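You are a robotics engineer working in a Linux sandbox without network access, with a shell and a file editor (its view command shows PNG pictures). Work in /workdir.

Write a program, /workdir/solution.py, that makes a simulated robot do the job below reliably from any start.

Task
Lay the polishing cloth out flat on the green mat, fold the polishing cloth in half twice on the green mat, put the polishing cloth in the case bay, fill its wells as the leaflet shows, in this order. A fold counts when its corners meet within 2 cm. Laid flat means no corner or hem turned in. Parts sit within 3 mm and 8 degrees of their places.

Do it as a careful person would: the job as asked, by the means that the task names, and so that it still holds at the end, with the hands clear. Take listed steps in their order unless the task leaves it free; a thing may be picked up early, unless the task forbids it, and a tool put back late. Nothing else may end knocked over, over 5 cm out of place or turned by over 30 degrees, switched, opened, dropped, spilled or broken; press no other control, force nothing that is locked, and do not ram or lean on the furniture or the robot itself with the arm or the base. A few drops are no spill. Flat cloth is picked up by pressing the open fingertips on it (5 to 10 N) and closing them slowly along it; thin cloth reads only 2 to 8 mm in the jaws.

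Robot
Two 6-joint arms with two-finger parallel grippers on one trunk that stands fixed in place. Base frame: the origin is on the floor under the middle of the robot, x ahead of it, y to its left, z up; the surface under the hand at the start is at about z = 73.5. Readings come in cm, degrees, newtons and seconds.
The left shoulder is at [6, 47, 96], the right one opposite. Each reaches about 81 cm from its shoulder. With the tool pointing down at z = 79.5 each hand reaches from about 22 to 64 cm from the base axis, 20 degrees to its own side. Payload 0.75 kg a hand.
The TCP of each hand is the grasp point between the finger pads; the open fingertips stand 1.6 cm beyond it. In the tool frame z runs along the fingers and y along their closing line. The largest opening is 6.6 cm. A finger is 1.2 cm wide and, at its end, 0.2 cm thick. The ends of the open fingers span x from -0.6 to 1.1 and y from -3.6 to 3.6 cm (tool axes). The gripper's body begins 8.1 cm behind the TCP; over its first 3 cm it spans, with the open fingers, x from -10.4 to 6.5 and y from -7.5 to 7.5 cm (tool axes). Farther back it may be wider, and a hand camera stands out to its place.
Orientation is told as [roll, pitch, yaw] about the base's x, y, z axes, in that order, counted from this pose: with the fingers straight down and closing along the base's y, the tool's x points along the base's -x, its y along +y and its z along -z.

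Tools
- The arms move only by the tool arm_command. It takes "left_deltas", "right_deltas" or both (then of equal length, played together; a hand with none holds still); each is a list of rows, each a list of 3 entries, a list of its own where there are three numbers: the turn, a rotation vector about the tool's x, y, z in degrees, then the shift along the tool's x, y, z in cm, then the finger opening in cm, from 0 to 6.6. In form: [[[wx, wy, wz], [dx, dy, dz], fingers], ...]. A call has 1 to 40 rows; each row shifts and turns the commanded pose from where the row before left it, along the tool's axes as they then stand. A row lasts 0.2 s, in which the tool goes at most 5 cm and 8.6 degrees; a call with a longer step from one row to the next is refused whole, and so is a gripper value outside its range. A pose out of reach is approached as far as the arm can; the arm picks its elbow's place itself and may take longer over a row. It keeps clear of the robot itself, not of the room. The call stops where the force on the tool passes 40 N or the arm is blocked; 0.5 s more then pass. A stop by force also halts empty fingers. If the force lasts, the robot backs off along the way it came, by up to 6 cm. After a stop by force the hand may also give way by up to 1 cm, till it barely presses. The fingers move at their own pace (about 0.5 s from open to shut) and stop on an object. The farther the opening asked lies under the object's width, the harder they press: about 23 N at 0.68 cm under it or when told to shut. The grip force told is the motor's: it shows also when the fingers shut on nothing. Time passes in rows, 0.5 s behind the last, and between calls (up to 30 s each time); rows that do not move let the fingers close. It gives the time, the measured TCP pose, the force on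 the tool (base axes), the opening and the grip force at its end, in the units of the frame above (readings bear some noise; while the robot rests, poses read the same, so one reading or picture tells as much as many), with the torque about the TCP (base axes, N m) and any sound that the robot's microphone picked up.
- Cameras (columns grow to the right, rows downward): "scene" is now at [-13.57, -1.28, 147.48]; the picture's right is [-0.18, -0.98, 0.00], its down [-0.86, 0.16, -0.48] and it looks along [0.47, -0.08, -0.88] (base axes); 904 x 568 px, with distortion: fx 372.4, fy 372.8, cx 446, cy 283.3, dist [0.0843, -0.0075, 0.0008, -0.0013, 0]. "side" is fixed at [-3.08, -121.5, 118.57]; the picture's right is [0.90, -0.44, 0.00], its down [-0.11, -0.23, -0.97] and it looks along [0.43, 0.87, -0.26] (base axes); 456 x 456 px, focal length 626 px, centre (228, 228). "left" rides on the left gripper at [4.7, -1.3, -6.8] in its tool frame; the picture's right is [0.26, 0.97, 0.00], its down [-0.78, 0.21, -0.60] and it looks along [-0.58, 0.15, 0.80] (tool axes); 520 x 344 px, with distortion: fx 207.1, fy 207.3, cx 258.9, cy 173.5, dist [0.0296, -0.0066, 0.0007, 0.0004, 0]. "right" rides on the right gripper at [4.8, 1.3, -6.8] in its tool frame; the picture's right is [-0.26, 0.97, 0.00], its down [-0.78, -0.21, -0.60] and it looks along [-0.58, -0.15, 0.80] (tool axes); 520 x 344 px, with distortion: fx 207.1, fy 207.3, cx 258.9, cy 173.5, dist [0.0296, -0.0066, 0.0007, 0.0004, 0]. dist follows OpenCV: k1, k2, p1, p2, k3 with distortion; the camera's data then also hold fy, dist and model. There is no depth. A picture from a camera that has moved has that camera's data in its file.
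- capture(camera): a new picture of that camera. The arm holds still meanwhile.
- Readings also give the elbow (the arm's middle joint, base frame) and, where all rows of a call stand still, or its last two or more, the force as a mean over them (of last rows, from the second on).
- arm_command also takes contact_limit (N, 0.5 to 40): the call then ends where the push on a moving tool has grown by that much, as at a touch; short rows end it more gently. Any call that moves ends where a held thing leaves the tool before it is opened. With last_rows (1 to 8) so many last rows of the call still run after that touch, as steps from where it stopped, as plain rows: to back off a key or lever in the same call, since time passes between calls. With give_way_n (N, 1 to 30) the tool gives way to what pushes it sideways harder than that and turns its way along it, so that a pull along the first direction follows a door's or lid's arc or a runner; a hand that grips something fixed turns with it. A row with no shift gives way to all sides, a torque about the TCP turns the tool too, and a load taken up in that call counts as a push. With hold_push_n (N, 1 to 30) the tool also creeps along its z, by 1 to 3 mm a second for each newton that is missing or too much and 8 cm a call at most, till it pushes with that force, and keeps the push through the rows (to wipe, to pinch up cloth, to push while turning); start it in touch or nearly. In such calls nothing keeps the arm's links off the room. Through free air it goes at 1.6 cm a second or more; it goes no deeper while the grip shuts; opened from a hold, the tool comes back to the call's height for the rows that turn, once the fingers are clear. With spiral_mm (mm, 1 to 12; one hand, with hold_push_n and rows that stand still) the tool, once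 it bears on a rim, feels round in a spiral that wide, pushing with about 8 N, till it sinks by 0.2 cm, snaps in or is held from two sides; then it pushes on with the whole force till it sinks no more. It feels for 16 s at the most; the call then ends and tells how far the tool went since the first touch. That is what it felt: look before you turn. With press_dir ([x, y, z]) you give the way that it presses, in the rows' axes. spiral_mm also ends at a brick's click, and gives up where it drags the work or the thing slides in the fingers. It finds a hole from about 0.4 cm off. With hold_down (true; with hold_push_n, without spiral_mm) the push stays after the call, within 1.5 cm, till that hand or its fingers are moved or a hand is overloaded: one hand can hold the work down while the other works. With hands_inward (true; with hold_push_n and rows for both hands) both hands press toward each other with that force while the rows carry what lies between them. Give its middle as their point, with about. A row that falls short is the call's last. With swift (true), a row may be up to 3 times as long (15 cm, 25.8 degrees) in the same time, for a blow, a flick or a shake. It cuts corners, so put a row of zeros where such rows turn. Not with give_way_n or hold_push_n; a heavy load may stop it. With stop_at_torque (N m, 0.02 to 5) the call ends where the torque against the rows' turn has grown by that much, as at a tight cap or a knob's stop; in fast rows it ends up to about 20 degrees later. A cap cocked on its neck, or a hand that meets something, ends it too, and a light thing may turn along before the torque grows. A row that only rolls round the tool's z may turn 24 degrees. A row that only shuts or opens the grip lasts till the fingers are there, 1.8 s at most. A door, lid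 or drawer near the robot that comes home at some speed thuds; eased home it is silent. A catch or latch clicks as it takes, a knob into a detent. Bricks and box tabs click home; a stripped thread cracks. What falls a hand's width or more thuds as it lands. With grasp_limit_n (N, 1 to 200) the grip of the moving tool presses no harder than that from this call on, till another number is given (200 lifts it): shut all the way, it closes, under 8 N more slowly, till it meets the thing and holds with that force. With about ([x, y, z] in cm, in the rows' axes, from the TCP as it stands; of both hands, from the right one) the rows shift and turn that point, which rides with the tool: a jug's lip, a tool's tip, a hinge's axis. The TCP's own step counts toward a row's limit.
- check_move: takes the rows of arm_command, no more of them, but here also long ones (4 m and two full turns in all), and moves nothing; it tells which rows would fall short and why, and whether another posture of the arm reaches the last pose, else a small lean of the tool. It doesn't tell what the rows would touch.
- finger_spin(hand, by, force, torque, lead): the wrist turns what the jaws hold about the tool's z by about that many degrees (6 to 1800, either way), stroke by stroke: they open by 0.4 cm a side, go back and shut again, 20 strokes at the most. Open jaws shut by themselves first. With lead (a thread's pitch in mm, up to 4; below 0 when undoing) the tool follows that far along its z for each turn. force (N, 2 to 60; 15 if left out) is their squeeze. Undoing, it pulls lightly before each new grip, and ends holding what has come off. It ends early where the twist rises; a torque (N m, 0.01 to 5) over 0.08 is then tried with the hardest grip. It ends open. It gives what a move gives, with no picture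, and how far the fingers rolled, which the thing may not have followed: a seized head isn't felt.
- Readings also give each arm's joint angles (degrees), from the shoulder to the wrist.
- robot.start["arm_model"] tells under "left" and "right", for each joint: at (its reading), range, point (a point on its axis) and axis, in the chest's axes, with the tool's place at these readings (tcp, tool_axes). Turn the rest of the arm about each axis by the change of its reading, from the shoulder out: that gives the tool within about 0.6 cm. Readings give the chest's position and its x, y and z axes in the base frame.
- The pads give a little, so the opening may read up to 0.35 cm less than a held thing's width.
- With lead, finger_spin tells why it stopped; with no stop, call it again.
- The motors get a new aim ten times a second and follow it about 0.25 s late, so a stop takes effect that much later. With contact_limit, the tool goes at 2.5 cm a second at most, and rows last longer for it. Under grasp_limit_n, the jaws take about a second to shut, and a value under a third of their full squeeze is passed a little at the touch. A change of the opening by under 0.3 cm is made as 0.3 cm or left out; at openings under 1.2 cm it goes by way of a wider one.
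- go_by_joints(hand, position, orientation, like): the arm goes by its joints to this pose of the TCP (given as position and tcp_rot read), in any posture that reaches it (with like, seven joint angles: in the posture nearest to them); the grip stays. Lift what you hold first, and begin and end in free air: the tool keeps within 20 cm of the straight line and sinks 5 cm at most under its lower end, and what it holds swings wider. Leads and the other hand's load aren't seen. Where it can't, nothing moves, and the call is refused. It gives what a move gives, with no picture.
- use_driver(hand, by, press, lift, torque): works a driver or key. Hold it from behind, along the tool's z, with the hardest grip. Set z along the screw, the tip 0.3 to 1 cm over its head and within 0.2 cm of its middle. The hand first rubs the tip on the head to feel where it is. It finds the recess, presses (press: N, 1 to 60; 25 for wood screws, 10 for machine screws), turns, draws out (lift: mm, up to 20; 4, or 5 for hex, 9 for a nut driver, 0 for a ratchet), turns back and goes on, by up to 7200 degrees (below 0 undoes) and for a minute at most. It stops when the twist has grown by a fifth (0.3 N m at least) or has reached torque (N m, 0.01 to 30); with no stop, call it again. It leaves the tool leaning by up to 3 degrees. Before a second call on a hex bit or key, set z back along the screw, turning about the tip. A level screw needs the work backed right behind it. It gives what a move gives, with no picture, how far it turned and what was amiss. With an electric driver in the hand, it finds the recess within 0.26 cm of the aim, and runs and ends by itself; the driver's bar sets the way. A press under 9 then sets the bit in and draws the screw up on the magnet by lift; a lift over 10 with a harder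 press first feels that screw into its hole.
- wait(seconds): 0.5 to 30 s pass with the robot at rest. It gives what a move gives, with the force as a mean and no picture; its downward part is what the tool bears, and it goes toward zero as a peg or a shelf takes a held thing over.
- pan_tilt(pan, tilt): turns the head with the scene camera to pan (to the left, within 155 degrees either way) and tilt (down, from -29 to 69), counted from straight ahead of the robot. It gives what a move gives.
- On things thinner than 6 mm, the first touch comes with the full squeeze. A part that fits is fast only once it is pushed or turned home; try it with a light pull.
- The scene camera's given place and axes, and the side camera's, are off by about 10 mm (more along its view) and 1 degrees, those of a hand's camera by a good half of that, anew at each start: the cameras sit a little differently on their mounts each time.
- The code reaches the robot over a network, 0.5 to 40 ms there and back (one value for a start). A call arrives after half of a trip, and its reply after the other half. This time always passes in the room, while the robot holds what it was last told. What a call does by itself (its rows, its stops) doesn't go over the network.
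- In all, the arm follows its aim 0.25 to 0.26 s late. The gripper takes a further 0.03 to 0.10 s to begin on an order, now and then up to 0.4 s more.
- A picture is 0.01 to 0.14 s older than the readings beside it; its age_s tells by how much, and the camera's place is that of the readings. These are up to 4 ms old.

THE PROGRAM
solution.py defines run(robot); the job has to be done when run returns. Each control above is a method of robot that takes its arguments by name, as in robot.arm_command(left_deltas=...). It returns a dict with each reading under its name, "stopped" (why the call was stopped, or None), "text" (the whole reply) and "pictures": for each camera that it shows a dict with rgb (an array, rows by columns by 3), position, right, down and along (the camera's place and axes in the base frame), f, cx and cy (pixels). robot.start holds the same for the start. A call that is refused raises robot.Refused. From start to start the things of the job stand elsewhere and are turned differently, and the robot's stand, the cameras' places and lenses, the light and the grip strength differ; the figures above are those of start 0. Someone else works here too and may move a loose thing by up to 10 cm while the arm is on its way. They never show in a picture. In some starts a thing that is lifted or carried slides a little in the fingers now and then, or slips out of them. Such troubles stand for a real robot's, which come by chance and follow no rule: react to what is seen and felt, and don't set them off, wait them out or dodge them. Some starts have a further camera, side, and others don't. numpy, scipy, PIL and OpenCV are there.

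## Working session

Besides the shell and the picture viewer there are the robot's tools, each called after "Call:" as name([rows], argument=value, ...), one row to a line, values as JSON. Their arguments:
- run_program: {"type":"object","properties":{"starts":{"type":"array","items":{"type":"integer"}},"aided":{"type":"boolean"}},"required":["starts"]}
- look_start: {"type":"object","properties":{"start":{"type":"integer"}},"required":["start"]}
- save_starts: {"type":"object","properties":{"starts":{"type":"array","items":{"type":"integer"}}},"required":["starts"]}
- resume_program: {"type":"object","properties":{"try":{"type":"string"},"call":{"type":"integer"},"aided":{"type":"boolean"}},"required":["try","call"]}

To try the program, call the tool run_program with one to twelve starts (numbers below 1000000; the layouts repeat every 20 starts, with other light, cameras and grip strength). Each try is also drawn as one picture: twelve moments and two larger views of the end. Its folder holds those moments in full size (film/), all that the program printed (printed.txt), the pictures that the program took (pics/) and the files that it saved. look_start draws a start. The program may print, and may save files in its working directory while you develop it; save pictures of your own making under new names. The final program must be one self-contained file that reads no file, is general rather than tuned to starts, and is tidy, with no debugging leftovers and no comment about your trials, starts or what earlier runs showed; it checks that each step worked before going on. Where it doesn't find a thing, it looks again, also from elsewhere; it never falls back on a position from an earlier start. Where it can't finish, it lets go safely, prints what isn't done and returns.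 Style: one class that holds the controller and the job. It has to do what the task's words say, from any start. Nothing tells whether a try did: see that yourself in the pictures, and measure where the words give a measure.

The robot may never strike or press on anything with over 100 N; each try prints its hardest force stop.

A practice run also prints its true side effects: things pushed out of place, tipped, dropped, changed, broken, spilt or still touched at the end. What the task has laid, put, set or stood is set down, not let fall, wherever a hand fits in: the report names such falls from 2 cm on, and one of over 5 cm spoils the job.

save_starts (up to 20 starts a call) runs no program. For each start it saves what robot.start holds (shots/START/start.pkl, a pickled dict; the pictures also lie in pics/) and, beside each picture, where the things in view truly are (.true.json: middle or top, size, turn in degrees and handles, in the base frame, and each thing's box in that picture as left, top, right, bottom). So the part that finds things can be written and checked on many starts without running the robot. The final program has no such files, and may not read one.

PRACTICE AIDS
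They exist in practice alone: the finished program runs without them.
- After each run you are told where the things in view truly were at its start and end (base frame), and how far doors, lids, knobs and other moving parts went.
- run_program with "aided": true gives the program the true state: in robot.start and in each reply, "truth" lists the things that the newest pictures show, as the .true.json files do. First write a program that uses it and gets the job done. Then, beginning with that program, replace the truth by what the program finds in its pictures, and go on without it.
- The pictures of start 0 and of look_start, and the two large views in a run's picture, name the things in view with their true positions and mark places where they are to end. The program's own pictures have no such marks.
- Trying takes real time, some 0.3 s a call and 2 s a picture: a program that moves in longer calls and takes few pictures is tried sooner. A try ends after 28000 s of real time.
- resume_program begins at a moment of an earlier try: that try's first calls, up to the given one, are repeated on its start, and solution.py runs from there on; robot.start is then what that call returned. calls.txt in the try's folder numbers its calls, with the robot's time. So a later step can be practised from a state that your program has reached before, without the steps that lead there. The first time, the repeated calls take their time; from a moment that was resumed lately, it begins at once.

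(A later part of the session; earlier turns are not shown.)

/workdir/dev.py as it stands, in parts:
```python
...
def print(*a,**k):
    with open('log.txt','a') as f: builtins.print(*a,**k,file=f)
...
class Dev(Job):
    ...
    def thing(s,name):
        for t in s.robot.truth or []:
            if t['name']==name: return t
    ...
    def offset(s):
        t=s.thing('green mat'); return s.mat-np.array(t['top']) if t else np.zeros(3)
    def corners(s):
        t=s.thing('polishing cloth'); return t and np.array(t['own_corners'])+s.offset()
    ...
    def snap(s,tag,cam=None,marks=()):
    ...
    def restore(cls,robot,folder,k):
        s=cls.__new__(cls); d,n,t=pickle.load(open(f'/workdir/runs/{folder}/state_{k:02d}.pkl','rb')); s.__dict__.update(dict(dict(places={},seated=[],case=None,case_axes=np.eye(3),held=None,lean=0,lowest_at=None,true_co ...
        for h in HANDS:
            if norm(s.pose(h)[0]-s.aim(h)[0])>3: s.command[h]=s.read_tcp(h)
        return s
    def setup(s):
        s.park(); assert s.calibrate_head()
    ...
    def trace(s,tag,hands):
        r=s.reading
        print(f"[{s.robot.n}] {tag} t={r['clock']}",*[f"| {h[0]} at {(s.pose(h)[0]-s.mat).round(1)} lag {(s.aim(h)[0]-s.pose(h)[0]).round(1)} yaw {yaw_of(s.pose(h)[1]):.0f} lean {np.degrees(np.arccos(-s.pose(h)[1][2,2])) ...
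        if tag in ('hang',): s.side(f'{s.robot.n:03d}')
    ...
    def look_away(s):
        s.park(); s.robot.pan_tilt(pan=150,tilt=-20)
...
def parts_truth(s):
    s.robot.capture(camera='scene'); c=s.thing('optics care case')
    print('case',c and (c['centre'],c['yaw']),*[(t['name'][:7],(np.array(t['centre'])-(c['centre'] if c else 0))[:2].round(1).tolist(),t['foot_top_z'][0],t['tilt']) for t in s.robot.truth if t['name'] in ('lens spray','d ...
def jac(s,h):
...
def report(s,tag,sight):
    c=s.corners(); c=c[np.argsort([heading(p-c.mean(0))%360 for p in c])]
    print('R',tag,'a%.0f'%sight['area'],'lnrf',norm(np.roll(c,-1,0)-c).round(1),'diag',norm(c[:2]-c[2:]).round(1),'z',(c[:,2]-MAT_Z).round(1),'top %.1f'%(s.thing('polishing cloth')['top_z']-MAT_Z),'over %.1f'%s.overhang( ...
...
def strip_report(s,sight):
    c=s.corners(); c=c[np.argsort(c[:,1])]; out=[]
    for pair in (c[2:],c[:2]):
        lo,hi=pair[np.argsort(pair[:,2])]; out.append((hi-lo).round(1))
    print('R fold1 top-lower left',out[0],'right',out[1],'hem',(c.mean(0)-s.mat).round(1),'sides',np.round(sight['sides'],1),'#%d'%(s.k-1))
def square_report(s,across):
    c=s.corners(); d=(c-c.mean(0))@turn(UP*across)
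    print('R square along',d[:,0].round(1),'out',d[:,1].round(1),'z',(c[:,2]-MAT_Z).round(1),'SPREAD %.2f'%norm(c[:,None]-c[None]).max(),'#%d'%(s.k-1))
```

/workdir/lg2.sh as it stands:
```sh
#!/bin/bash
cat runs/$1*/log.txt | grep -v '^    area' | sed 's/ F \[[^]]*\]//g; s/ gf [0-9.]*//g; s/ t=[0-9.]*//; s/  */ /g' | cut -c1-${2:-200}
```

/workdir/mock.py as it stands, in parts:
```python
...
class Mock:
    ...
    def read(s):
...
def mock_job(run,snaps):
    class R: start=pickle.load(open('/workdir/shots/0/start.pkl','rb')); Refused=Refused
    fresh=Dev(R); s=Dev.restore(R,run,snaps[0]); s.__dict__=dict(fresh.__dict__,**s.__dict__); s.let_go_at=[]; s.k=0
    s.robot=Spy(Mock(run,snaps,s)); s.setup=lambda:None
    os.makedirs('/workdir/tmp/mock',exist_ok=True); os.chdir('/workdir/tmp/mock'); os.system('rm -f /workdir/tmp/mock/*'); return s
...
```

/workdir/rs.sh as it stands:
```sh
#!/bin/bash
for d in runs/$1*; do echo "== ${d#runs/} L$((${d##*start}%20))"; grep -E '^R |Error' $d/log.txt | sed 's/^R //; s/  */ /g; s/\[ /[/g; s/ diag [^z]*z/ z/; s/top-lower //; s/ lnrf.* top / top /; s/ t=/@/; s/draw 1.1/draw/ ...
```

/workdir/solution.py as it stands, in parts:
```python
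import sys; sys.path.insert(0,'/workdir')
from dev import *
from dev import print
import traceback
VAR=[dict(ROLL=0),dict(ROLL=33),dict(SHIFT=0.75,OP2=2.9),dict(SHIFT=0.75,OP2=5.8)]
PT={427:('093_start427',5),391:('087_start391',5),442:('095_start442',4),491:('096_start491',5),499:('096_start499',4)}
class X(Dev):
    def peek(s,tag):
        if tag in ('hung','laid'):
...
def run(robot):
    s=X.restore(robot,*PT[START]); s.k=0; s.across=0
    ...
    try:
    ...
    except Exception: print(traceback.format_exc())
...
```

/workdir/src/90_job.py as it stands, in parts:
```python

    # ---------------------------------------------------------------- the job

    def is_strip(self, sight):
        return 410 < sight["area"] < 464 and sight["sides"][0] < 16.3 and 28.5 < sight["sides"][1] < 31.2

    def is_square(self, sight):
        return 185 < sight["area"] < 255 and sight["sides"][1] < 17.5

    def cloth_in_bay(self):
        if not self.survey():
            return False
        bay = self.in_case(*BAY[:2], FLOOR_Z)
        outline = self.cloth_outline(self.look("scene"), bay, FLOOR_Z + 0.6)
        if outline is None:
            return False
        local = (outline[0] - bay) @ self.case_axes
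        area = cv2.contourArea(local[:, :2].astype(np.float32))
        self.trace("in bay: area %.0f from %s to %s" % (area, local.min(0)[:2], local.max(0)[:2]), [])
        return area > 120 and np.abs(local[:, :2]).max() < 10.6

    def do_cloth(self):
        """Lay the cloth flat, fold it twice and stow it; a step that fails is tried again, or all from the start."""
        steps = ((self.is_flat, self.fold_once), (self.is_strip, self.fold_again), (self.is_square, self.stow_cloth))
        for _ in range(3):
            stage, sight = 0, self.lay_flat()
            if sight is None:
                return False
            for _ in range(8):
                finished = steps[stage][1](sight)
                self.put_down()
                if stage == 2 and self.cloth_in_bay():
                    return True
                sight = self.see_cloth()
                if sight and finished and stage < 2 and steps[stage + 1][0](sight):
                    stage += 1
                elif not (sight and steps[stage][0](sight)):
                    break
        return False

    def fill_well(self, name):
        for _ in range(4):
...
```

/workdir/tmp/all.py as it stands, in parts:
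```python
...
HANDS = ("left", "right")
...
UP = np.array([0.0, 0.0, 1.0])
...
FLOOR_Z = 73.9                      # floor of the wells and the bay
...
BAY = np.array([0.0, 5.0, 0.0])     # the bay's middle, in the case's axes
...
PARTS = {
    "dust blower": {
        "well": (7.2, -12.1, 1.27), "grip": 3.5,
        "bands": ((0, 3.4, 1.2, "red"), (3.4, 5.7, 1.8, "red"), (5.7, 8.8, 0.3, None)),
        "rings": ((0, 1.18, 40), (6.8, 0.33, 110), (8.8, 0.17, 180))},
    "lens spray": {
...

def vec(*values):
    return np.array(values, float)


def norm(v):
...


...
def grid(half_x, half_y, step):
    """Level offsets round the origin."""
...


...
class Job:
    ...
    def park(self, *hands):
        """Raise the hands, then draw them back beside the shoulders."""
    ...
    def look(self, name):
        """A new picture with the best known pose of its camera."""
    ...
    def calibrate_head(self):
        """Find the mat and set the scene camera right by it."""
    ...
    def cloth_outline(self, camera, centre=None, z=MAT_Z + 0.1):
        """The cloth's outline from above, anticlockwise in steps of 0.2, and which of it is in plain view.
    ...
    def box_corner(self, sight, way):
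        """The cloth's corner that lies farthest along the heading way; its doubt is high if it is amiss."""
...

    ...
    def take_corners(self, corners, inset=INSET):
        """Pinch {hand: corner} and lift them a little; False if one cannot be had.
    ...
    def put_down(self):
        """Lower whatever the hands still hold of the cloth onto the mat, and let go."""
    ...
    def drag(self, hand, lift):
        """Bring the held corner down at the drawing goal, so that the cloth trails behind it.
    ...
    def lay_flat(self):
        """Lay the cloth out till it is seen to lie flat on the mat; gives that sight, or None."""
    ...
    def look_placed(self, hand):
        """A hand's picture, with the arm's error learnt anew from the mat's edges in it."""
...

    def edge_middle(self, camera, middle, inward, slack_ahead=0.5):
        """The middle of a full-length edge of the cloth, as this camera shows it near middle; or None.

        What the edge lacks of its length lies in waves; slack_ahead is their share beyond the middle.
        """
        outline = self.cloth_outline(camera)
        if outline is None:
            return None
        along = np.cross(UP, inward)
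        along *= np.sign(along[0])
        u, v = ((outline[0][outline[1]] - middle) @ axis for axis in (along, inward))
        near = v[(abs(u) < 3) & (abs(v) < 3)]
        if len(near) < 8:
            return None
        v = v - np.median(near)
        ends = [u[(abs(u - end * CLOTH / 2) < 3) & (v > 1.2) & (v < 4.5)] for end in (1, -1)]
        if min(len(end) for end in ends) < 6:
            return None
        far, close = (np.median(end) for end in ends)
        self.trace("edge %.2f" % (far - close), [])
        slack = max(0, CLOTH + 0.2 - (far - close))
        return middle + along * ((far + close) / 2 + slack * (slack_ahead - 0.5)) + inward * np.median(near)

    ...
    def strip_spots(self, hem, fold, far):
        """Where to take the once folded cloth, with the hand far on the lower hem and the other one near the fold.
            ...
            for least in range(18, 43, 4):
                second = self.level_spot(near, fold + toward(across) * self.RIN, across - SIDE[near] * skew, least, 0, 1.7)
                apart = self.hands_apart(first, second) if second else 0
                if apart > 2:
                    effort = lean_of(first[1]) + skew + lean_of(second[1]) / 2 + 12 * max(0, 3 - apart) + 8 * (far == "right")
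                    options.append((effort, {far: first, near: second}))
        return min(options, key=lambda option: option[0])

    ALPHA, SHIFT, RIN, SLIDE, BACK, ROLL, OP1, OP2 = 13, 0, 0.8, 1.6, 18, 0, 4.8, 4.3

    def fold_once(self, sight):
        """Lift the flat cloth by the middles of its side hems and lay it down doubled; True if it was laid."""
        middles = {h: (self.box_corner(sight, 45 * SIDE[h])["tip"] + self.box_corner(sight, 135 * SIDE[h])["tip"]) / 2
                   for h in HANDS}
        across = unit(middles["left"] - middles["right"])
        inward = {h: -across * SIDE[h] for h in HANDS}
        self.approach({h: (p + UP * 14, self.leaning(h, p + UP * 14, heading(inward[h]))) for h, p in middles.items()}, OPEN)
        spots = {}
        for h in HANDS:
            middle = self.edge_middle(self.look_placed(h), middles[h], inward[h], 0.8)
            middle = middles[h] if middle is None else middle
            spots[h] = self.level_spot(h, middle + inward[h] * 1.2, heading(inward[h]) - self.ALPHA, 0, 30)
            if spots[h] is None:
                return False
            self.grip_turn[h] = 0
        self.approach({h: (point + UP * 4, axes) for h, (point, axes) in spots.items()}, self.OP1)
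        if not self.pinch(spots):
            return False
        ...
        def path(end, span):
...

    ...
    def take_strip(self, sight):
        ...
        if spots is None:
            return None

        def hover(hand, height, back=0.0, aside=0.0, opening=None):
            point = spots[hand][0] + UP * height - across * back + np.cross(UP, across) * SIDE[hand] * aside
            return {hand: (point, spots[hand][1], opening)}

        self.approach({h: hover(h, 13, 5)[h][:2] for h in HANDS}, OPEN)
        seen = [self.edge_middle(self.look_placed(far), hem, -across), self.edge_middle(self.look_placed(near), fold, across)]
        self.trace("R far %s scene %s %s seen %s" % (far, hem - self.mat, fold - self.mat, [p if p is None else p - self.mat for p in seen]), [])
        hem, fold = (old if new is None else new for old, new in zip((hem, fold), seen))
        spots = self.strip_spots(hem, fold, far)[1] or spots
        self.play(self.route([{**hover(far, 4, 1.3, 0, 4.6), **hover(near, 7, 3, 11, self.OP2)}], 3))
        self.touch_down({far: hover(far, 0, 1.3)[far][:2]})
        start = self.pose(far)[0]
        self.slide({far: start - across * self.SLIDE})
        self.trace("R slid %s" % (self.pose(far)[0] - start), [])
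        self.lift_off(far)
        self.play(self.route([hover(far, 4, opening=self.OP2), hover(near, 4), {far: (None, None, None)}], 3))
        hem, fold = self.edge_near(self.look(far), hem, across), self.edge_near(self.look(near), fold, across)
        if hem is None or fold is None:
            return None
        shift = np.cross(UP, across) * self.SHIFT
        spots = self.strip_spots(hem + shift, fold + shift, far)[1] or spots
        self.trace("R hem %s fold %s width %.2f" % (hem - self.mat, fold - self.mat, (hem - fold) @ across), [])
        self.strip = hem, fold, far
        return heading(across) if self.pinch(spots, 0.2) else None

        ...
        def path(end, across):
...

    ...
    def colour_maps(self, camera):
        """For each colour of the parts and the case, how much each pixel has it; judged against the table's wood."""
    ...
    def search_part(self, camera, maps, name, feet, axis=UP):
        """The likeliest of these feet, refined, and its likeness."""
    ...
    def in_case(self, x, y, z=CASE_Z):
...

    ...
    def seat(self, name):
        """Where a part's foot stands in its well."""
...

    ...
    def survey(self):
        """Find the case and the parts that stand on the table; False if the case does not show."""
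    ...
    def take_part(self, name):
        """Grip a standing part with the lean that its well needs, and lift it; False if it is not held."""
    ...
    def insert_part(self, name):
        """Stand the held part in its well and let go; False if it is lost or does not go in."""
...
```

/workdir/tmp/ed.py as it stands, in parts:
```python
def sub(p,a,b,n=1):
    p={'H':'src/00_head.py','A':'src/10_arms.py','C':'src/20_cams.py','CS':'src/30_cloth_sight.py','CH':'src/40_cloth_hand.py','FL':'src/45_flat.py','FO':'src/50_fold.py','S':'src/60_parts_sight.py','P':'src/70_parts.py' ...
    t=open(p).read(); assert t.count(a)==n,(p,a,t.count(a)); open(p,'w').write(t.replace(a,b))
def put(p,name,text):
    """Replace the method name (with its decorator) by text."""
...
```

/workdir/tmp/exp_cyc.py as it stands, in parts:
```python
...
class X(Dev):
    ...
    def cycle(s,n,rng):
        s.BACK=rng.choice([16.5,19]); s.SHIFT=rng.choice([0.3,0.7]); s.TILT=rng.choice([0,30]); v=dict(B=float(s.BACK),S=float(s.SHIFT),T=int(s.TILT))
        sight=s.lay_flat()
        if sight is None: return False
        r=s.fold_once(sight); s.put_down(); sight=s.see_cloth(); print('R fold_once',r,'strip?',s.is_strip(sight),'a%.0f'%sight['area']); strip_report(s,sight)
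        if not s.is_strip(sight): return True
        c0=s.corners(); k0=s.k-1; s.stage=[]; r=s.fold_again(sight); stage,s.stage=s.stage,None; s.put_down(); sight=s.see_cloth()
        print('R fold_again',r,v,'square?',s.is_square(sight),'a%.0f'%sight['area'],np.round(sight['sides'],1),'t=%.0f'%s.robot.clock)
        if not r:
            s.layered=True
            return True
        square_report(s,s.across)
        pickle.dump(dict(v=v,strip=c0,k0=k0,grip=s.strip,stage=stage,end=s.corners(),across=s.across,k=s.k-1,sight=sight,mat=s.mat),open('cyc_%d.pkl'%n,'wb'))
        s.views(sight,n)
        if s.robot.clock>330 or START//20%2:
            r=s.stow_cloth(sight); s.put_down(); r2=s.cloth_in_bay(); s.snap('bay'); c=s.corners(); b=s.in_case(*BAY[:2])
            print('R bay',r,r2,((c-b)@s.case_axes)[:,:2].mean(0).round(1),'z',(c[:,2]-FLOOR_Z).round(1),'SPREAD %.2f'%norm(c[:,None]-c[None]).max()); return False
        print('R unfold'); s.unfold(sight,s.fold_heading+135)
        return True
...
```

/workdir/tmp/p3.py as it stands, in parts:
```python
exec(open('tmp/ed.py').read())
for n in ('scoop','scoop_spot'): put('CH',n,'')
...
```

Call:
resume_program(try="093_start427", call=143, aided=true)

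```text
start 427: the program ran to its end; ended at 246 s after 50 calls; force stops 0; side effects: none; picture: runs/099_start427/film.png
truly, at the start (base frame, cm): polishing cloth middle [44.8, 22.6, 75.2], its own corners [[48.9, 28.4, 74.7], [41.8, 24.7, 73.6], [36.3, 14.6, 73.8], [55.6, 21.6, 73.6]], 25% lying open; green mat top [51.0, -4.0, 73.7], turned -90.0 degrees; case bay top [56.5, -35.0, 73.9], turned -90.0 degrees; lens spray middle [33.5, -46.0, 77.9], turned -143.0 degrees; dust blower middle [41.6, -35.1, 77.9], turned -109.0 degrees; swab tube middle [30.6, -26.1, 77.3], turned -20.0 degrees; dusting brush middle [32.9, -50.8, 77.1], turned 14.0 degrees; grease pot middle [36.7, -27.6, 75.3], turned 53.0 degrees; colour filter middle [40.0, -41.1, 75.1], turned -78.0 degrees; colour filter middle [34.5, -39.5, 75.1], turned -114.0 degrees; optics care case middle [56.5, -40.0, 74.7], turned -90.0 degrees; narrow copper plate middle [37.0, -59.5, 74.9], turned -90.0 degrees; wide copper plate middle [37.0, -64.5, 74.9], turned -90.0 degrees; plate rest middle [37.0, -68.5, 74.1], turned 0.0 degrees; wide copper plate middle [37.0, -71.3, 74.9], turned -90.0 degrees; lower cell frame middle [47.0, -70.0, 74.1], turned -90.0 degrees
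truly, at the end (base frame, cm): polishing cloth middle [43.2, 0.2, 74.1], its own corners [[51.9, 5.0, 74.3], [52.1, 4.4, 74.2], [51.9, 4.2, 73.8], [51.7, 4.9, 74.7]], 26% lying open; green mat top [51.0, -4.0, 73.7], turned -90.0 degrees; case bay top [56.5, -35.0, 73.9], turned -90.0 degrees; lens spray middle [33.5, -46.0, 77.9], turned -143.0 degrees; dust blower middle [41.6, -35.1, 77.9], turned -109.0 degrees; swab tube middle [30.6, -26.1, 77.3], turned -20.0 degrees; dusting brush middle [32.9, -50.8, 77.1], turned 14.0 degrees; grease pot middle [36.7, -27.6, 75.3], turned 53.0 degrees; colour filter middle [40.0, -41.1, 75.1], turned -78.0 degrees; colour filter middle [34.5, -39.5, 75.1], turned -114.0 degrees; narrow copper plate middle [37.0, -59.5, 74.9], turned -90.0 degrees; wide copper plate middle [37.0, -64.5, 74.9], turned -90.0 degrees; plate rest middle [37.0, -68.5, 74.1], turned 0.0 degrees; wide copper plate middle [37.0, -71.3, 74.9], turned -90.0 degrees; optics care case middle [56.5, -40.0, 74.7], turned -90.0 degrees; narrow copper plate middle [37.0, -76.7, 74.9], turned -90.0 degrees
```

Call:
resume_program(try="093_start427", call=143, aided=true)

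```text
start 427: the program ran to its end; ended at 237 s after 44 calls; force stops 0; side effects: none; picture: runs/100_start427/film.png
truly, at the start (base frame, cm): polishing cloth middle [44.8, 22.6, 75.2], its own corners [[48.9, 28.4, 74.7], [41.8, 24.7, 73.6], [36.3, 14.6, 73.8], [55.6, 21.6, 73.6]], 25% lying open; green mat top [51.0, -4.0, 73.7], turned -90.0 degrees; case bay top [56.5, -35.0, 73.9], turned -90.0 degrees; lens spray middle [33.5, -46.0, 77.9], turned -143.0 degrees; dust blower middle [41.6, -35.1, 77.9], turned -109.0 degrees; swab tube middle [30.6, -26.1, 77.3], turned -20.0 degrees; dusting brush middle [32.9, -50.8, 77.1], turned 14.0 degrees; grease pot middle [36.7, -27.6, 75.3], turned 53.0 degrees; colour filter middle [40.0, -41.1, 75.1], turned -78.0 degrees; colour filter middle [34.5, -39.5, 75.1], turned -114.0 degrees; optics care case middle [56.5, -40.0, 74.7], turned -90.0 degrees; narrow copper plate middle [37.0, -59.5, 74.9], turned -90.0 degrees; wide copper plate middle [37.0, -64.5, 74.9], turned -90.0 degrees; plate rest middle [37.0, -68.5, 74.1], turned 0.0 degrees; wide copper plate middle [37.0, -71.3, 74.9], turned -90.0 degrees; lower cell frame middle [47.0, -70.0, 74.1], turned -90.0 degrees
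truly, at the end (base frame, cm): polishing cloth middle [40.5, -0.7, 74.1], its own corners [[47.9, 13.5, 73.8], [46.5, -15.0, 73.8], [46.7, -15.1, 74.0], [47.5, 13.1, 74.1]], 48% lying open; green mat top [51.0, -4.0, 73.7], turned -90.0 degrees; case bay top [56.5, -35.0, 73.9], turned -90.0 degrees; lens spray middle [33.5, -46.0, 77.9], turned -143.0 degrees; dust blower middle [41.6, -35.1, 77.9], turned -109.0 degrees; swab tube middle [30.6, -26.1, 77.3], turned -20.0 degrees; dusting brush middle [32.9, -50.8, 77.1], turned 14.0 degrees; grease pot middle [36.7, -27.6, 75.3], turned 53.0 degrees; colour filter middle [40.0, -41.1, 75.1], turned -78.0 degrees; colour filter middle [34.5, -39.5, 75.1], turned -114.0 degrees; narrow copper plate middle [37.0, -59.5, 74.9], turned -90.0 degrees; wide copper plate middle [37.0, -64.5, 74.9], turned -90.0 degrees; plate rest middle [37.0, -68.5, 74.1], turned 0.0 degrees; wide copper plate middle [37.0, -71.3, 74.9], turned -90.0 degrees; optics care case middle [56.5, -40.0, 74.7], turned -90.0 degrees; narrow copper plate middle [37.0, -76.7, 74.9], turned -90.0 degrees
```

Call:
resume_program(try="093_start427", call=143, aided=true)

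```text
start 427: the program ran to its end; ended at 244 s after 49 calls; force stops 0; side effects: none; picture: runs/101_start427/film.png
truly, at the start (base frame, cm): polishing cloth middle [44.8, 22.6, 75.2], its own corners [[48.9, 28.4, 74.7], [41.8, 24.7, 73.6], [36.3, 14.6, 73.8], [55.6, 21.6, 73.6]], 25% lying open; green mat top [51.0, -4.0, 73.7], turned -90.0 degrees; case bay top [56.5, -35.0, 73.9], turned -90.0 degrees; lens spray middle [33.5, -46.0, 77.9], turned -143.0 degrees; dust blower middle [41.6, -35.1, 77.9], turned -109.0 degrees; swab tube middle [30.6, -26.1, 77.3], turned -20.0 degrees; dusting brush middle [32.9, -50.8, 77.1], turned 14.0 degrees; grease pot middle [36.7, -27.6, 75.3], turned 53.0 degrees; colour filter middle [40.0, -41.1, 75.1], turned -78.0 degrees; colour filter middle [34.5, -39.5, 75.1], turned -114.0 degrees; optics care case middle [56.5, -40.0, 74.7], turned -90.0 degrees; narrow copper plate middle [37.0, -59.5, 74.9], turned -90.0 degrees; wide copper plate middle [37.0, -64.5, 74.9], turned -90.0 degrees; plate rest middle [37.0, -68.5, 74.1], turned 0.0 degrees; wide copper plate middle [37.0, -71.3, 74.9], turned -90.0 degrees; lower cell frame middle [47.0, -70.0, 74.1], turned -90.0 degrees
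truly, at the end (base frame, cm): polishing cloth middle [43.0, -2.8, 74.8], its own corners [[51.3, 4.8, 73.8], [49.5, 3.2, 73.8], [47.5, 4.8, 73.8], [48.1, 4.1, 74.2]], 25% lying open; green mat top [51.0, -4.0, 73.7], turned -90.0 degrees; case bay top [56.5, -35.0, 73.9], turned -90.0 degrees; lens spray middle [33.5, -46.0, 77.9], turned -143.0 degrees; dust blower middle [41.6, -35.1, 77.9], turned -109.0 degrees; swab tube middle [30.6, -26.1, 77.3], turned -20.0 degrees; dusting brush middle [32.9, -50.8, 77.1], turned 14.0 degrees; grease pot middle [36.7, -27.6, 75.3], turned 53.0 degrees; colour filter middle [40.0, -41.1, 75.1], turned -78.0 degrees; colour filter middle [34.5, -39.5, 75.1], turned -114.0 degrees; narrow copper plate middle [37.0, -59.5, 74.9], turned -90.0 degrees; wide copper plate middle [37.0, -64.5, 74.9], turned -90.0 degrees; plate rest middle [37.0, -68.5, 74.1], turned 0.0 degrees; wide copper plate middle [37.0, -71.3, 74.9], turned -90.0 degrees; optics care case middle [56.5, -40.0, 74.7], turned -90.0 degrees; narrow copper plate middle [37.0, -76.7, 74.9], turned -90.0 degrees
```

```bash
cd /workdir; for r in 098 099 100 101; do ./rs.sh $r 150; done
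```

```text
== 098_start427 L7
variant {'ROLL': 0}
hung along [-2.2 -2.1 1.9 2.4] out [7.4 -6.7 -2.7 2. ] z [0.1 0.1 0.1 0.2] [0.18, 0.2]
laid along [-5.6 -6.5 5.5 6.8] out [2.7 -4.4 0.9 0.9] z [0.1 0.1 0.1 0.1] [0.18, 0.16]
fold_again True square? False a245 [15.9 19. ]
square along [-5.7 -6.6 5.5 6.8] out [2.6 -4.4 0.9 0.9] z [0.1 0.1 0.1 0.1] SPREAD 14.41 #1
stops: force 0 left 0 short 0
== 099_start427 L7
variant {'ROLL': 33}
hung along [-0.3 0.1 0.1 0.2] out [1.2 -0.1 -2. 1. ] z [0.1 0.3 0.5 1. ] [0.18, 0.21]
laid along [-0.1 0.2 0.1 -0.2] out [0.4 -0.2 -0.4 0.2] z [0.6 0.5 0.1 0.9] [0.18, 0.21]
fold_again True square? True a224 [15.4 15.6]
square along [-0.1 0.3 0.1 -0.3] out [0.4 -0.2 -0.4 0.2] z [0.6 0.5 0.1 1. ] SPREAD 1.16 #1
stops: force 0 left 0 short 0
== 100_start427 L7
variant {'SHIFT': 0.75, 'OP2': 2.9}
fold_again False square? False a414 [15.8 28.8]
square along [0.7 -0.7 -0.5 0.3] out [14.4 -14.1 -14.2 14. ] z [0.1 0.1 0.3 0.4] SPREAD 28.63 #1
stops: force 0 left 0 short 0
== 101_start427 L7
variant {'SHIFT': 0.75, 'OP2': 5.8}
hung along [1.5 1.1 -1.4 -1.2] out [3.2 -0.3 -4.7 1.9] z [0.1 1.7 1.1 2.1] [0.3, 0.76]
laid along [2.1 0.4 -1.6 -1. ] out [0.8 -1.1 0.5 -0.2] z [0.1 0.1 0.1 0.5] [0.34, 0.76]
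fold_again True square? True a212 [15. 15.5]
square along [2.2 0.4 -1.6 -1. ] out [0.6 -1. 0.6 -0.1] z [0.1 0.1 0.1 0.5] SPREAD 3.80 #1
stops: force 0 left 0 short 0
```

```bash
cd /workdir && for r in 098 099 100 101; do echo == $r; ./lg2.sh $r 260 | grep -v "SNAP\|^R\|flat?"; done; ls -la --time-style=full-iso runs/09[89]*/log.txt runs/10[01]*/log.txt runs/09[89]*/solution.py runs/10[01]*/solution.py | cut -c30-
```

```text
== 098
[148] R far right scene [-2.24 2.86 0.1 ] [-17.09 3.34 0.1 ] seen [None, None]
[162] slid 1.6,15 1.6,10 1.2,6 0.9,7 0.6,8 | r at [-4.9 2.7 0.5] lag [-3.1 1.2 -1.3] yaw -4 lean 20 op 4.59
[162] R slid [-1.48 -0.09 0.06]
[166] R hem [-2.91 2.89 0.1 ] fold [-17.29 3.35 0.1 ] width 14.38
[175] miss [array([-0.27, -0.36]), array([-0.17, -0.06])]
[176] miss [array([-0.04, -0.17]), array([-0.17, -0.04])]
[176] down off [array([0.04, 0.17, 0.26]), array([0.17, 0.04, 0.21])] | r at [-3. 3.1 0.5] lag [-0.8 -0.1 -1.1] yaw -2 lean 17 op 4.3 | l at [-16.3 3.4 0.6] lag [-0.2 0.4 -1.3] yaw -2 lean 43 op 4.28
[179] pinch | r at [-3.2 2.8 2.2] lag [0.2 0.1 0.6] yaw -2 lean 16 op 0.2 | l at [-16.4 3.4 2.3] lag [-0.1 -0.1 0.7] yaw -2 lean 42 op 0.18
[179] apart 3.0 | l at [-16.4 3.4 2.3] lag [-0.1 -0.1 0.7] yaw -2 lean 42 op 0.18 | r at [-3.2 2.8 2.2] lag [0.2 0.1 0.6] yaw -2 lean 16 op 0.2
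[179] R square at [-6.01 -3.99 0. ] 0 cost 3 rolls [0. 0.]
[185] laid | l at [-12.5 -4. 1.4] lag [-0.6 -0.3 -0.3] yaw 0 lean 42 op 0.18 | r at [ 0.8 -4.4 1. ] lag [0.3 0.4 1.9] yaw 0 lean 16 op 0.16
== 099
[148] R far right scene [-2.24 2.85 0.1 ] [-17.09 3.37 0.1 ] seen [None, None]
[163] slid 1.6,13 1.6,9 1.1,6 1.0,6 0.8,8 0.2,10 | r at [-5.4 3.1 0.5] lag [-2.8 1.2 -1.1] yaw -4 lean 20 op 4.59
[163] R slid [-1.89 0.17 0.03]
[167] R hem [-2.82 2.87 0.1 ] fold [-17.39 3.38 0.1 ] width 14.58
[176] miss [array([-0.31, 0.01]), array([0.06, 0.16])]
[177] miss [array([-0.15, 0.1 ]), array([0.05, 0.19])]
[177] down off [array([ 0.15, -0.1 , 0.14]), array([-0.05, -0.19, 0.16])] | r at [-2.8 2.8 0.4] lag [-0.6 0. -1.2] yaw -3 lean 16 op 4.24 | l at [-16.6 3.2 0.6] lag [-0.2 0.2 -1. ] yaw -3 lean 42 op 4.3
[180] pinch | r at [-3.2 2.5 0.9] lag [0.3 0.4 1.9] yaw -2 lean 15 op 0.21 | l at [-16.6 3.5 2.2] lag [ 0. -0.1 0.8] yaw -2 lean 42 op 0.82
[180] apart 3.1 | l at [-16.6 3.5 2.2] lag [ 0. -0.1 0.8] yaw -2 lean 42 op 0.82 | r at [-3.2 2.5 0.9] lag [0.3 0.4 1.9] yaw -2 lean 15 op 0.21
[180] R square at [-9. -1.98 0. ] -15 cost 8 rolls [30. 24.]
[186] laid | l at [-15.3 -0.3 1.4] lag [-1. -0. -0.5] yaw -27 lean 50 op 0.18 | r at [-2.7 -3.9 1.2] lag [ 0.7 -0.9 0.8] yaw -18 lean 28 op 0.21
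== 100
[148] R far right scene [-2.24 2.85 0.1 ] [-17.09 3.37 0.1 ] seen [None, None]
[163] slid 1.6,14 1.6,9 1.1,6 1.0,8 0.8,8 0.3,8 | r at [-5. 2.9 0.5] lag [-3.2 1.2 -1.2] yaw -4 lean 20 op 4.6
[163] R slid [-1.53 0.05 0.02]
[167] R hem [-2.81 2.87 0.1 ] fold [-17.37 3.38 0.1 ] width 14.57
[175] miss [array([0.03, 0. ]), array([-0.11, 0.19])]
[176] miss [array([ 0.02, -0.02]), array([ 0.07, -0.02])]
[176] down off [array([-0.02, 0.02, 0.16]), array([-0.07, 0.02, 0.2 ])] | r at [-2.4 2.9 0.4] lag [-0.5 0.4 -0.2] yaw -2 lean 19 op 2.86 | l at [-16.4 3.4 0.6] lag [-0.3 0.1 -1.3] yaw -2 lean 43 op 2.91
[179] pinch | r at [-2.5 2.7 1.7] lag [0.2 0.1 1.2] yaw -2 lean 18 op 0.0 | l at [-16.5 3.4 2.3] lag [ 0.2 -0.1 0.7] yaw -2 lean 42 op 0.18
== 101
[148] R far right scene [-2.24 2.85 0.1 ] [-17.09 3.37 0.1 ] seen [None, None]
[163] slid 1.6,12 1.6,8 1.1,7 0.9,6 0.6,7 0.3,8 | r at [-5.3 3. 0.5] lag [-2.7 1.2 -1. ] yaw -4 lean 20 op 4.58
[163] R slid [-1.85 0.11 0.01]
[167] R hem [-2.74 2.87 0.1 ] fold [-17.36 3.38 0.1 ] width 14.63
[175] miss [array([-0.09, -0.02]), array([-0.01, 0.21])]
[176] miss [array([-0.1 , -0.04]), array([0.09, 0.06])]
[176] down off [array([0.1 , 0.04, 0.16]), array([-0.09, -0.06, 0.15])] | r at [-2.2 2.9 0.4] lag [-0.7 0.2 -1.1] yaw -2 lean 18 op 5.71 | l at [-16.4 3.3 0.6] lag [-0.2 0.3 -1.5] yaw -2 lean 43 op 5.78
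[179] pinch | r at [-2.7 2.6 0.7] lag [0.4 0.3 2.1] yaw -2 lean 17 op 0.76 | l at [-16.1 3.6 2.2] lag [-0.2 -0.2 0.8] yaw -2 lean 42 op 0.3
[179] apart 2.8 | l at [-16.1 3.6 2.2] lag [-0.2 -0.2 0.8] yaw -2 lean 42 op 0.3 | r at [-2.7 2.6 0.7] lag [0.4 0.3 2.1] yaw -2 lean 17 op 0.76
[179] R square at [-6.01 -3.99 0. ] 0 cost 3 rolls [0. 0.]
[185] laid | l at [-12.6 -4. 1.6] lag [-1.3 -0.3 -0.7] yaw 0 lean 42 op 0.34 | r at [ 1. -4.1 1.2] lag [ 0.6 -0.1 1.8] yaw 0 lean 18 op 0.76
 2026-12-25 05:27:59.360750395 +0000 runs/098_start427/log.txt
 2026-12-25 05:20:21.794030878 +0000 runs/098_start427/solution.py
 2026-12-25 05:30:44.615192295 +0000 runs/099_start427/log.txt
 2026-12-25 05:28:34.123773313 +0000 runs/099_start427/solution.py
 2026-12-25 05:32:49.186434160 +0000 runs/100_start427/log.txt
 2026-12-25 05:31:13.077805058 +0000 runs/100_start427/solution.py
 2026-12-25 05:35:36.511567106 +0000 runs/101_start427/log.txt
 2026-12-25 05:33:19.930342147 +0000 runs/101_start427/solution.py
```

```bash
cd /workdir && ls runs/098_start427/pics | grep -v json; python3 - <<'EOF'
import glob,cv2,numpy as np
ims=[]
for r in ('098','099','100','101'):
    fs=sorted(glob.glob(f'runs/{r}_*/pics/*_right.png'))
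    print(fs)
    for f in fs[-2:]:
        im=cv2.imread(f)[::-1,::-1]
        ims.append(im)
im=np.vstack([np.hstack([ims[i][:,40:480] for i in (0,1,3)]),np.hstack([ims[i][:,40:480] for i in (2,5,7)])])
cv2.imwrite('tmp/m.png',im)
EOF
```

```text
171_scene.png
173_scene.png
175_right.png
176_left.png
194_right.png
195_left.png
212_scene.png
217_scene.png
222_scene.png
['runs/098_start427/pics/175_right.png', 'runs/098_start427/pics/194_right.png']
['runs/099_start427/pics/176_right.png', 'runs/099_start427/pics/197_right.png']
['runs/100_start427/pics/176_right.png', 'runs/100_start427/pics/197_right.png']
['runs/101_start427/pics/176_right.png', 'runs/101_start427/pics/197_right.png']
```

View /workdir/tmp/m.png

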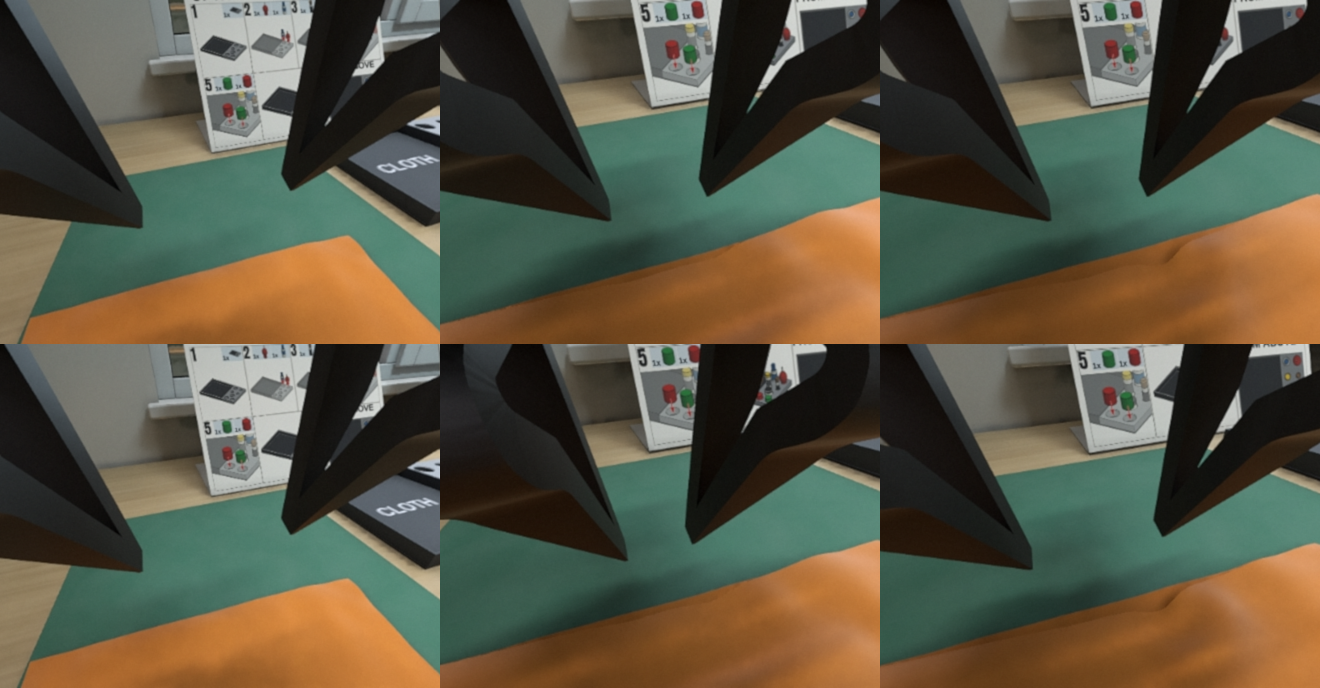

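```bash
cd /workdir && grep -h "R far\|R slid\|R hem" runs/09[356]*/log.txt | sed 's/ t=.*//; s/array//g; s/  */ /g; s/^\[[0-9]*\] R //' | paste - - - | cut -c1-230 | head -30
```

```text
slid [-1.76 -0.19 -0. ]	slid [-1.58 -0.11 0. ]	slid [-1.77 -0.06 0. ]
slid [-1.89 -0.2 0.01]	slid [-1.76 -0.13 -0.02]	slid [-1.63 -0.16 -0.01]
slid [-1.45 0.24 0.01]	slid [ 0. -0.01 0. ]	slid [ 0.06 0.03 -0.08]
slid [-0.99 0.03 -1.53]	slid [ 0.01 -0.01 0. ]	slid [0. 0. 0.]
slid [-1.91 -0.25 -0.04]	slid [-1.61 -0.03 0.02]	slid [-1.25 0.18 -0. ]
slid [-1.79 -0.28 -0.22]	slid [-1.17 0.37 0.06]	far left scene [-0.23 -1.56 0.1 ] [-15.36 -1.93 0.1 ] seen [([-0.43, -1.56, 0.1 ]), ([-15.14, -1.88, 0.1 ])]
slid [-1.49 0.05 -0.04]	hem [-0.66 -1.56 0.1 ] fold [-15.17 -1.88 0.1 ] width 14.51	far left scene [0.9 2.5 0.1] [-14.33 1.89 0.1 ] seen [([0.74, 2.44, 0.1 ]), ([-14.08, 1.81, 0.1 ])]
slid [-1.5 0.02 0.01]	hem [0.47 2.43 0.1 ] fold [-14.15 1.81 0.1 ] width 14.64	far left scene [0.65 0.11 0.1 ] [-13.93 -0.08 0.1 ] seen [([0.62, 0.21, 0.1 ]), ([-14. , -0.09, 0.1 ])]
slid [-1.49 0.07 0.01]	hem [0.18 0.21 0.1 ] fold [-14.45 -0.1 0.1 ] width 14.63	far left scene [-2.87 2.96 0.1 ] [-17.69 2.58 0.1 ] seen [([-2.96, 3. , 0.1 ]), ([-17.61, 2.61, 0.1 ])]
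slid [-1.57 -0.05 0. ]	hem [-3.35 2.99 0.1 ] fold [-17.87 2.6 0.1 ] width 14.53	far right scene [-3. -0.11 0.1 ] [-17.54 -1. 0.1 ] seen [([-3.12, -0.14, 0.1 ]), None]
slid [-1.52 -0.2 0.02]	hem [-3.49 -0.17 0.1 ] fold [-18.11 -1.04 0.1 ] width 14.64	far left scene [-3.13 0.15 0.1 ] [-17.97 -0.56 0.1 ] seen [([-3.15, 0.18, 0.1 ]), ([-17.87, -0.48, 0.1 ])]
slid [-2.3 -0.45 -0.01]	hem [-3.53 0.16 0.1 ] fold [-18.02 -0.49 0.1 ] width 14.50	far left scene [ 0.08 -2.96 0.1 ] [-14.86 -3.2 0.1 ] seen [([ 0.04, -2.98, 0.1 ]), ([-14.71, -3.15, 0.1 ])]
slid [-1.49 0.03 0.02]	hem [-0.04 -2.98 0.1 ] fold [-14.79 -3.15 0.1 ] width 14.75	far left scene [-0.54 3.45 0.1 ] [-14.65 2.91 0.1 ] seen [([-0.38, 3.49, 0.1 ]), ([-14.86, 3.08, 0.1 ])]
slid [-2.05 -0.44 0.02]	hem [-1.12 3.46 0.1 ] fold [-15.78 3.04 0.1 ] width 14.67	far left scene [-0.83 2.83 0.1 ] [-15.37 2.7 0.1 ] seen [([-0.99, 2.59, 0.1 ]), ([-15.13, 2.66, 0.1 ])]
slid [-1.55 0.03 0.01]	hem [-1.45 2.59 0.1 ] fold [-15.93 2.65 0.1 ] width 14.48	far left scene [-2.82 -2.57 0.1 ] [-17.71 -3.58 0.1 ] seen [([-2.88, -2.61, 0.1 ]), ([-17.57, -3.48, 0.1 ])]
slid [-1.68 -0.16 -0.01]	hem [-3.21 -2.63 0.1 ] fold [-17.88 -3.5 0.1 ] width 14.70	far left scene [-2.28 -1.05 0.1 ] [-17.91 -0.01 0.1 ] seen [([-2.55, -0.79, 0.1 ]), ([-17.07, 0.24, 0.1 ])]
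slid [-1.5 0.18 -0.04]	hem [-2.6 -0.79 0.1 ] fold [-17.1 0.24 0.1 ] width 14.54	far left scene [-2.83 3.37 0.1 ] [-17.64 2.88 0.1 ] seen [([-3.01, 3.34, 0.1 ]), ([-17.56, 2.88, 0.1 ])]
slid [-1.81 -0.15 0. ]	hem [-3.28 3.34 0.1 ] fold [-17.55 2.88 0.1 ] width 14.28	
```

```bash
cd /workdir && for d in runs/09[0-9]*; do awk '/^    area/{a=$2" "$4" "$5} /^R square along/{print a, $(NF-1), FILENAME}' $d/log.txt; done 2>/dev/null | sort -k4 -n | cut -c1-60
```

```text
226 15.9 15.9 1.10 runs/093_start406/log.txt
224 15.4 15.6 1.16 runs/099_start427/log.txt
234 15.5 16.0 1.39 runs/093_start430/log.txt
226 15.1 15.8 1.50 runs/092_start240/log.txt
229 15.4 16.5 1.57 runs/093_start438/log.txt
233 15.4 15.7 1.74 runs/095_start449/log.txt
234 15.6 15.8 1.97 runs/095_start442/log.txt
234 15.4 16.2 1.98 runs/093_start404/log.txt
230 15.3 15.8 2.01 runs/093_start402/log.txt
226 15.7 15.9 2.22 runs/091_start391/log.txt
218 15.1 15.5 2.41 runs/096_start488/log.txt
232 15.5 16.4 2.93 runs/093_start408/log.txt
234 15.9 17.3 3.53 runs/096_start491/log.txt
219 15.5 15.6 3.67 runs/096_start467/log.txt
220 15.3 16.3 3.68 runs/096_start499/log.txt
239 15.5 17.5 4.07 runs/096_start464/log.txt
230 15.6 16.4 4.12 runs/096_start480/log.txt
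229 15.8 16.9 4.32 runs/096_start488/log.txt
233 15.3 16.4 4.49 runs/096_start482/log.txt
217 15.1 16.4 4.50 runs/096_start496/log.txt
215 15.2 16.0 5.74 runs/093_start400/log.txt
255 17.2 19.1 13.10 runs/096_start463/log.txt
245 15.9 19.0 14.41 runs/098_start427/log.txt
234 17.4 20.6 20.45 runs/090_start240/log.txt
275 18.4 22.5 21.00 runs/093_start414/log.txt
```

```bash
cd /workdir && cat > tmp/e1.py <<'EOF'
exec(open('tmp/ed.py').read())
sub('FO','13, 0, 0.8, 1.6, 18, 0, 4.8, 4.3','13, 0, 0.8, 2.3, 18, 33, 4.8, 4.3')
sub('FO','''        seen = [self.edge_middle(self.look_placed(far), hem, -across), self.edge_middle(self.look_placed(near), fold, across)]
        self.trace("R far %s scene %s %s seen %s" % (far, hem - self.mat, fold - self.mat, [p if p is None else p - self.mat for p in seen]), [])
        hem, fold = (old if new is None else new for old, new in zip((hem, fold), seen))
        spots = self.strip_spots(hem, fold, far)[1] or spots
''','''        for h in HANDS:
            self.look_placed(h)
        self.trace("far %s scene %s %s" % (far, hem - self.mat, fold - self.mat), [])
''')
sub('FO','"R slid','"slid'); sub('FO','"R hem','"hem')
sub('FO','''        shift = np.cross(UP, across) * self.SHIFT
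        spots = self.strip_spots(hem + shift, fold + shift, far)[1] or spots
''','''        spots = self.strip_spots(hem, fold, far)[1] or spots
''')
sub('FO','def edge_middle(self, camera, middle, inward, slack_ahead=0.5):','def edge_middle(self, camera, middle, inward):')
sub('FO','lies in waves; slack_ahead is their share beyond the middle.','lies in waves, most of them in its far half.')
sub('FO','slack * (slack_ahead - 0.5)','slack * 0.3')
sub('FO','middles[h], inward[h], 0.8)','middles[h], inward[h])')
open('src/90_job.py','w').write('''
    # ---------------------------------------------------------------- the job

    @staticmethod
    def is_strip(sight):
        return 410 < sight["area"] < 464 and sight["sides"][0] < 16.3 and 28.5 < sight["sides"][1] < 31.2

    @staticmethod
    def is_square(sight, lenience=0):
        """Whether the twice folded cloth has the outline that it has only where its corners meet."""
        return 220.5 - 6 * lenience < sight["area"] < 245 and sight["sides"][1] < 16.3 + 0.4 * lenience

    def cloth_in_bay(self):
        if not self.survey():
            return False
        bay = self.in_case(*BAY[:2], FLOOR_Z)
        outline = self.cloth_outline(self.look("scene"), bay, FLOOR_Z + 0.6)
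        if outline is None:
            return False
        local = (outline[0] - bay) @ self.case_axes
        area = cv2.contourArea(local[:, :2].astype(np.float32))
        self.trace("R in bay: area %.0f from %s to %s" % (area, local.min(0)[:2], local.max(0)[:2]), [])
        return area > 120 and np.abs(local[:, :2]).max() < 10.6

    def attempt(self, step, sight):
        """Do one step with the cloth, lay down what is still held and look at the outcome."""
        step(sight)
        self.put_down()
        return self.see_cloth()

    def do_cloth(self):
        """Lay the cloth flat, fold it twice and stow it; what goes wrong is tried again, if need be from the start."""
        for count in range(7):
            sight = self.lay_flat()
            if sight is None:
                return False
            self.done, self.fold_heading = [STEPS[0]], -90
            sight = self.attempt(self.fold_once, sight)
            for _ in range(4):
                if sight and self.is_strip(sight):
                    sight = self.attempt(self.fold_again, sight)
            for _ in range(3):
                if sight and self.is_square(sight, count // 2):
                    self.done = STEPS[:2]
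                    sight = self.attempt(self.stow_cloth, sight)
                    if self.cloth_in_bay():
                        self.done = STEPS[:3]
                        return True
            if sight and 0.75 * np.prod(sight["sides"]) < sight["area"] < 500:
                self.unfold(sight)
        return False

    def fill_well(self, name):
        for _ in range(4):
            if self.survey() and name in self.places and self.take_part(name) and self.insert_part(name):
                self.seated.append(name)
                return True
            if self.held:
                return False
        return False

    def work(self):
        self.park()
        if not (self.calibrate_head() and all(map(self.calibrate_arm, HANDS)) and self.survey()):
            return
        if not self.do_cloth():
            return
        for name in PARTS:
            if not self.fill_well(name):
                return
''')
put('FL','unfold','''
    def unfold(self, sight):
        """Hang a folded cloth up by the top layer of its open corner, and draw it out."""
        if self.take_corners({"left": self.box_corner(sight, self.fold_heading + 135)}, 3.2):
            self.drag("left", True)
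        self.put_down()
''')
sub('H','''

def vec(''','''
STEPS = ["lay the cloth flat", "fold it twice", "put it in the bay"] + ["seat the " + name for name in PARTS]


def vec(''')
EOF
python3 tmp/e1.py; cat > tmp/exp_full.py <<'EOF'
import sys; sys.path.insert(0,'/workdir')
from dev import *
from dev import print
import traceback
class X(Dev):
    LIMIT=620
    across=0
    def see_cloth(s):
        if s.robot.clock>s.LIMIT and len(s.done)<2: raise RuntimeError('time')
        s.sight=super().see_cloth(); return s.sight
    def is_flat(s,sight,lenience=0):
        r=super().is_flat(sight,lenience)
        if r: report(s,'flat %s'%r,sight)
        return r
    def draw_out(s,sight,f): print('R draw'); return super().draw_out(sight,f)
    def unfold(s,sight): print('R unfold'); return super().unfold(sight)
    def lay_out(s,c,way): r=super().lay_out(c,way); print('R','AB'[int(way>0)]+('' if r else '-fail')+'@%.0f'%s.robot.clock); return r
    def pull_corners(s,sight): print('R pull'); return super().pull_corners(sight)
    def attempt(s,step,sight):
        res=[]; r=super().attempt(lambda x:res.append(step(x)),sight); n=step.__name__
        print('R',n,res[0],r and 'a%.0f %s'%(r['area'],np.round(r['sides'],1)),'t=%.0f'%s.robot.clock)
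        if s.corners() is None: return r
        if n=='fold_once' and r: strip_report(s,r)
        if n=='fold_again' and res[0]: square_report(s,s.across)
        return r
    def cloth_in_bay(s):
        r=super().cloth_in_bay(); s.snap('bay'); s.bay(r); return r
    def bay(s,r):
        c=s.corners(); b=s.in_case(*BAY[:2])
        if c is not None: print('R bay',r,((c-b)@s.case_axes)[:,:2].mean(0).round(1),'z',(c[:,2]-FLOOR_Z).round(1),'SPREAD %.2f'%norm(c[:,None]-c[None]).max())
    def fill_well(s,name):
        s.LIMIT=1e9; t=s.robot.clock; r=super().fill_well(name); s.park(); cam=s.snap(name)
        foot,like=s.search_part(cam,s.colour_maps(cam),name,s.seat(name)+grid(2.5,2.5,0.25))
        c=s.thing('optics care case'); ts=[t for t in s.robot.truth if t['name']==(name if 'filter' not in name else 'colour filter')]
        tt=min(ts,key=lambda t:norm((np.array(t['centre'])+s.offset()-s.seat(name))[:2])) if ts else None
        print('R part',name,r,'%.0fs'%(s.robot.clock-t),'true foot',tt and (tt['foot_top_z'][0],tt['tilt']),'seen',(foot-s.seat(name))[:2].round(1),'%.2f'%like)
        return r
def run(robot):
    s=Dev(robot); s.__class__=X
    try:
        s.work(); s.park(); s.snap('end'); s.bay('end'); parts_truth(s)
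    except Exception: print(traceback.format_exc())
    finally: s.held=None; s.look_away()
EOF
cp tmp/exp_full.py solution.py; sed -i 's/s.robot=Spy(Mock(run,snaps,s)); s.setup=lambda:None/s.robot=Spy(Mock(run,snaps,s)); s.setup=lambda:None; s.calibrate_head=lambda:True; s.calibrate_arm=lambda h:True/' mock.py; time START=120 python3 mock.py 095_start442 0,1,2,3,4,5,5,5,5; grep '^R' tmp/mock/log.txt | cut -c1-150 | head -30
```

```text
1591 calls; 750 lines
no traceback
R draw
R A@49
R pull
R flat True a879 lnrf [29.7 29.  29.7 29.7] diag [41.2 42.4] z [0.6 0.1 0.2 0.6] top 0.6 over -0.5 #3
R fold_once True a451 [15.3 30.3] t=95
R fold1 top-lower left [0.  0.4 0.7] right [ 0.1 -0.4  0.9] hem [-0.8 -1.6  0.5] sides [15.3 30.3] #4
R fold_again True a233 [15.6 15.8] t=131
R square along [ 0.3 -0.2 -0.  -0. ] out [ 0.6 -0.1 -1.1  0.6] z [0.4 0.2 0.1 1.1] SPREAD 1.97 #5
R stow_cloth True a233 [15.6 15.8] t=152
R bay False [-5.2 41.2] z [ 0.2  0.  -0.1  0.9] SPREAD 1.97
R stow_cloth True a233 [15.6 15.8] t=174
R bay False [-5.2 41.2] z [ 0.2  0.  -0.1  0.9] SPREAD 1.97
R stow_cloth True a233 [15.6 15.8] t=196
R bay False [-5.2 41.2] z [ 0.2  0.  -0.1  0.9] SPREAD 1.97
R unfold
R draw
R draw
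R draw
R draw
R draw
R draw
R draw
R draw
R draw
R draw
R draw
R draw
R draw
R draw
R draw
real	0m59.320s
user	1m4.594s
sys	0m2.050s
```

```bash
cd /workdir && rm -rf src_102 && cp -r src src_102
```

```text
(no output)
```

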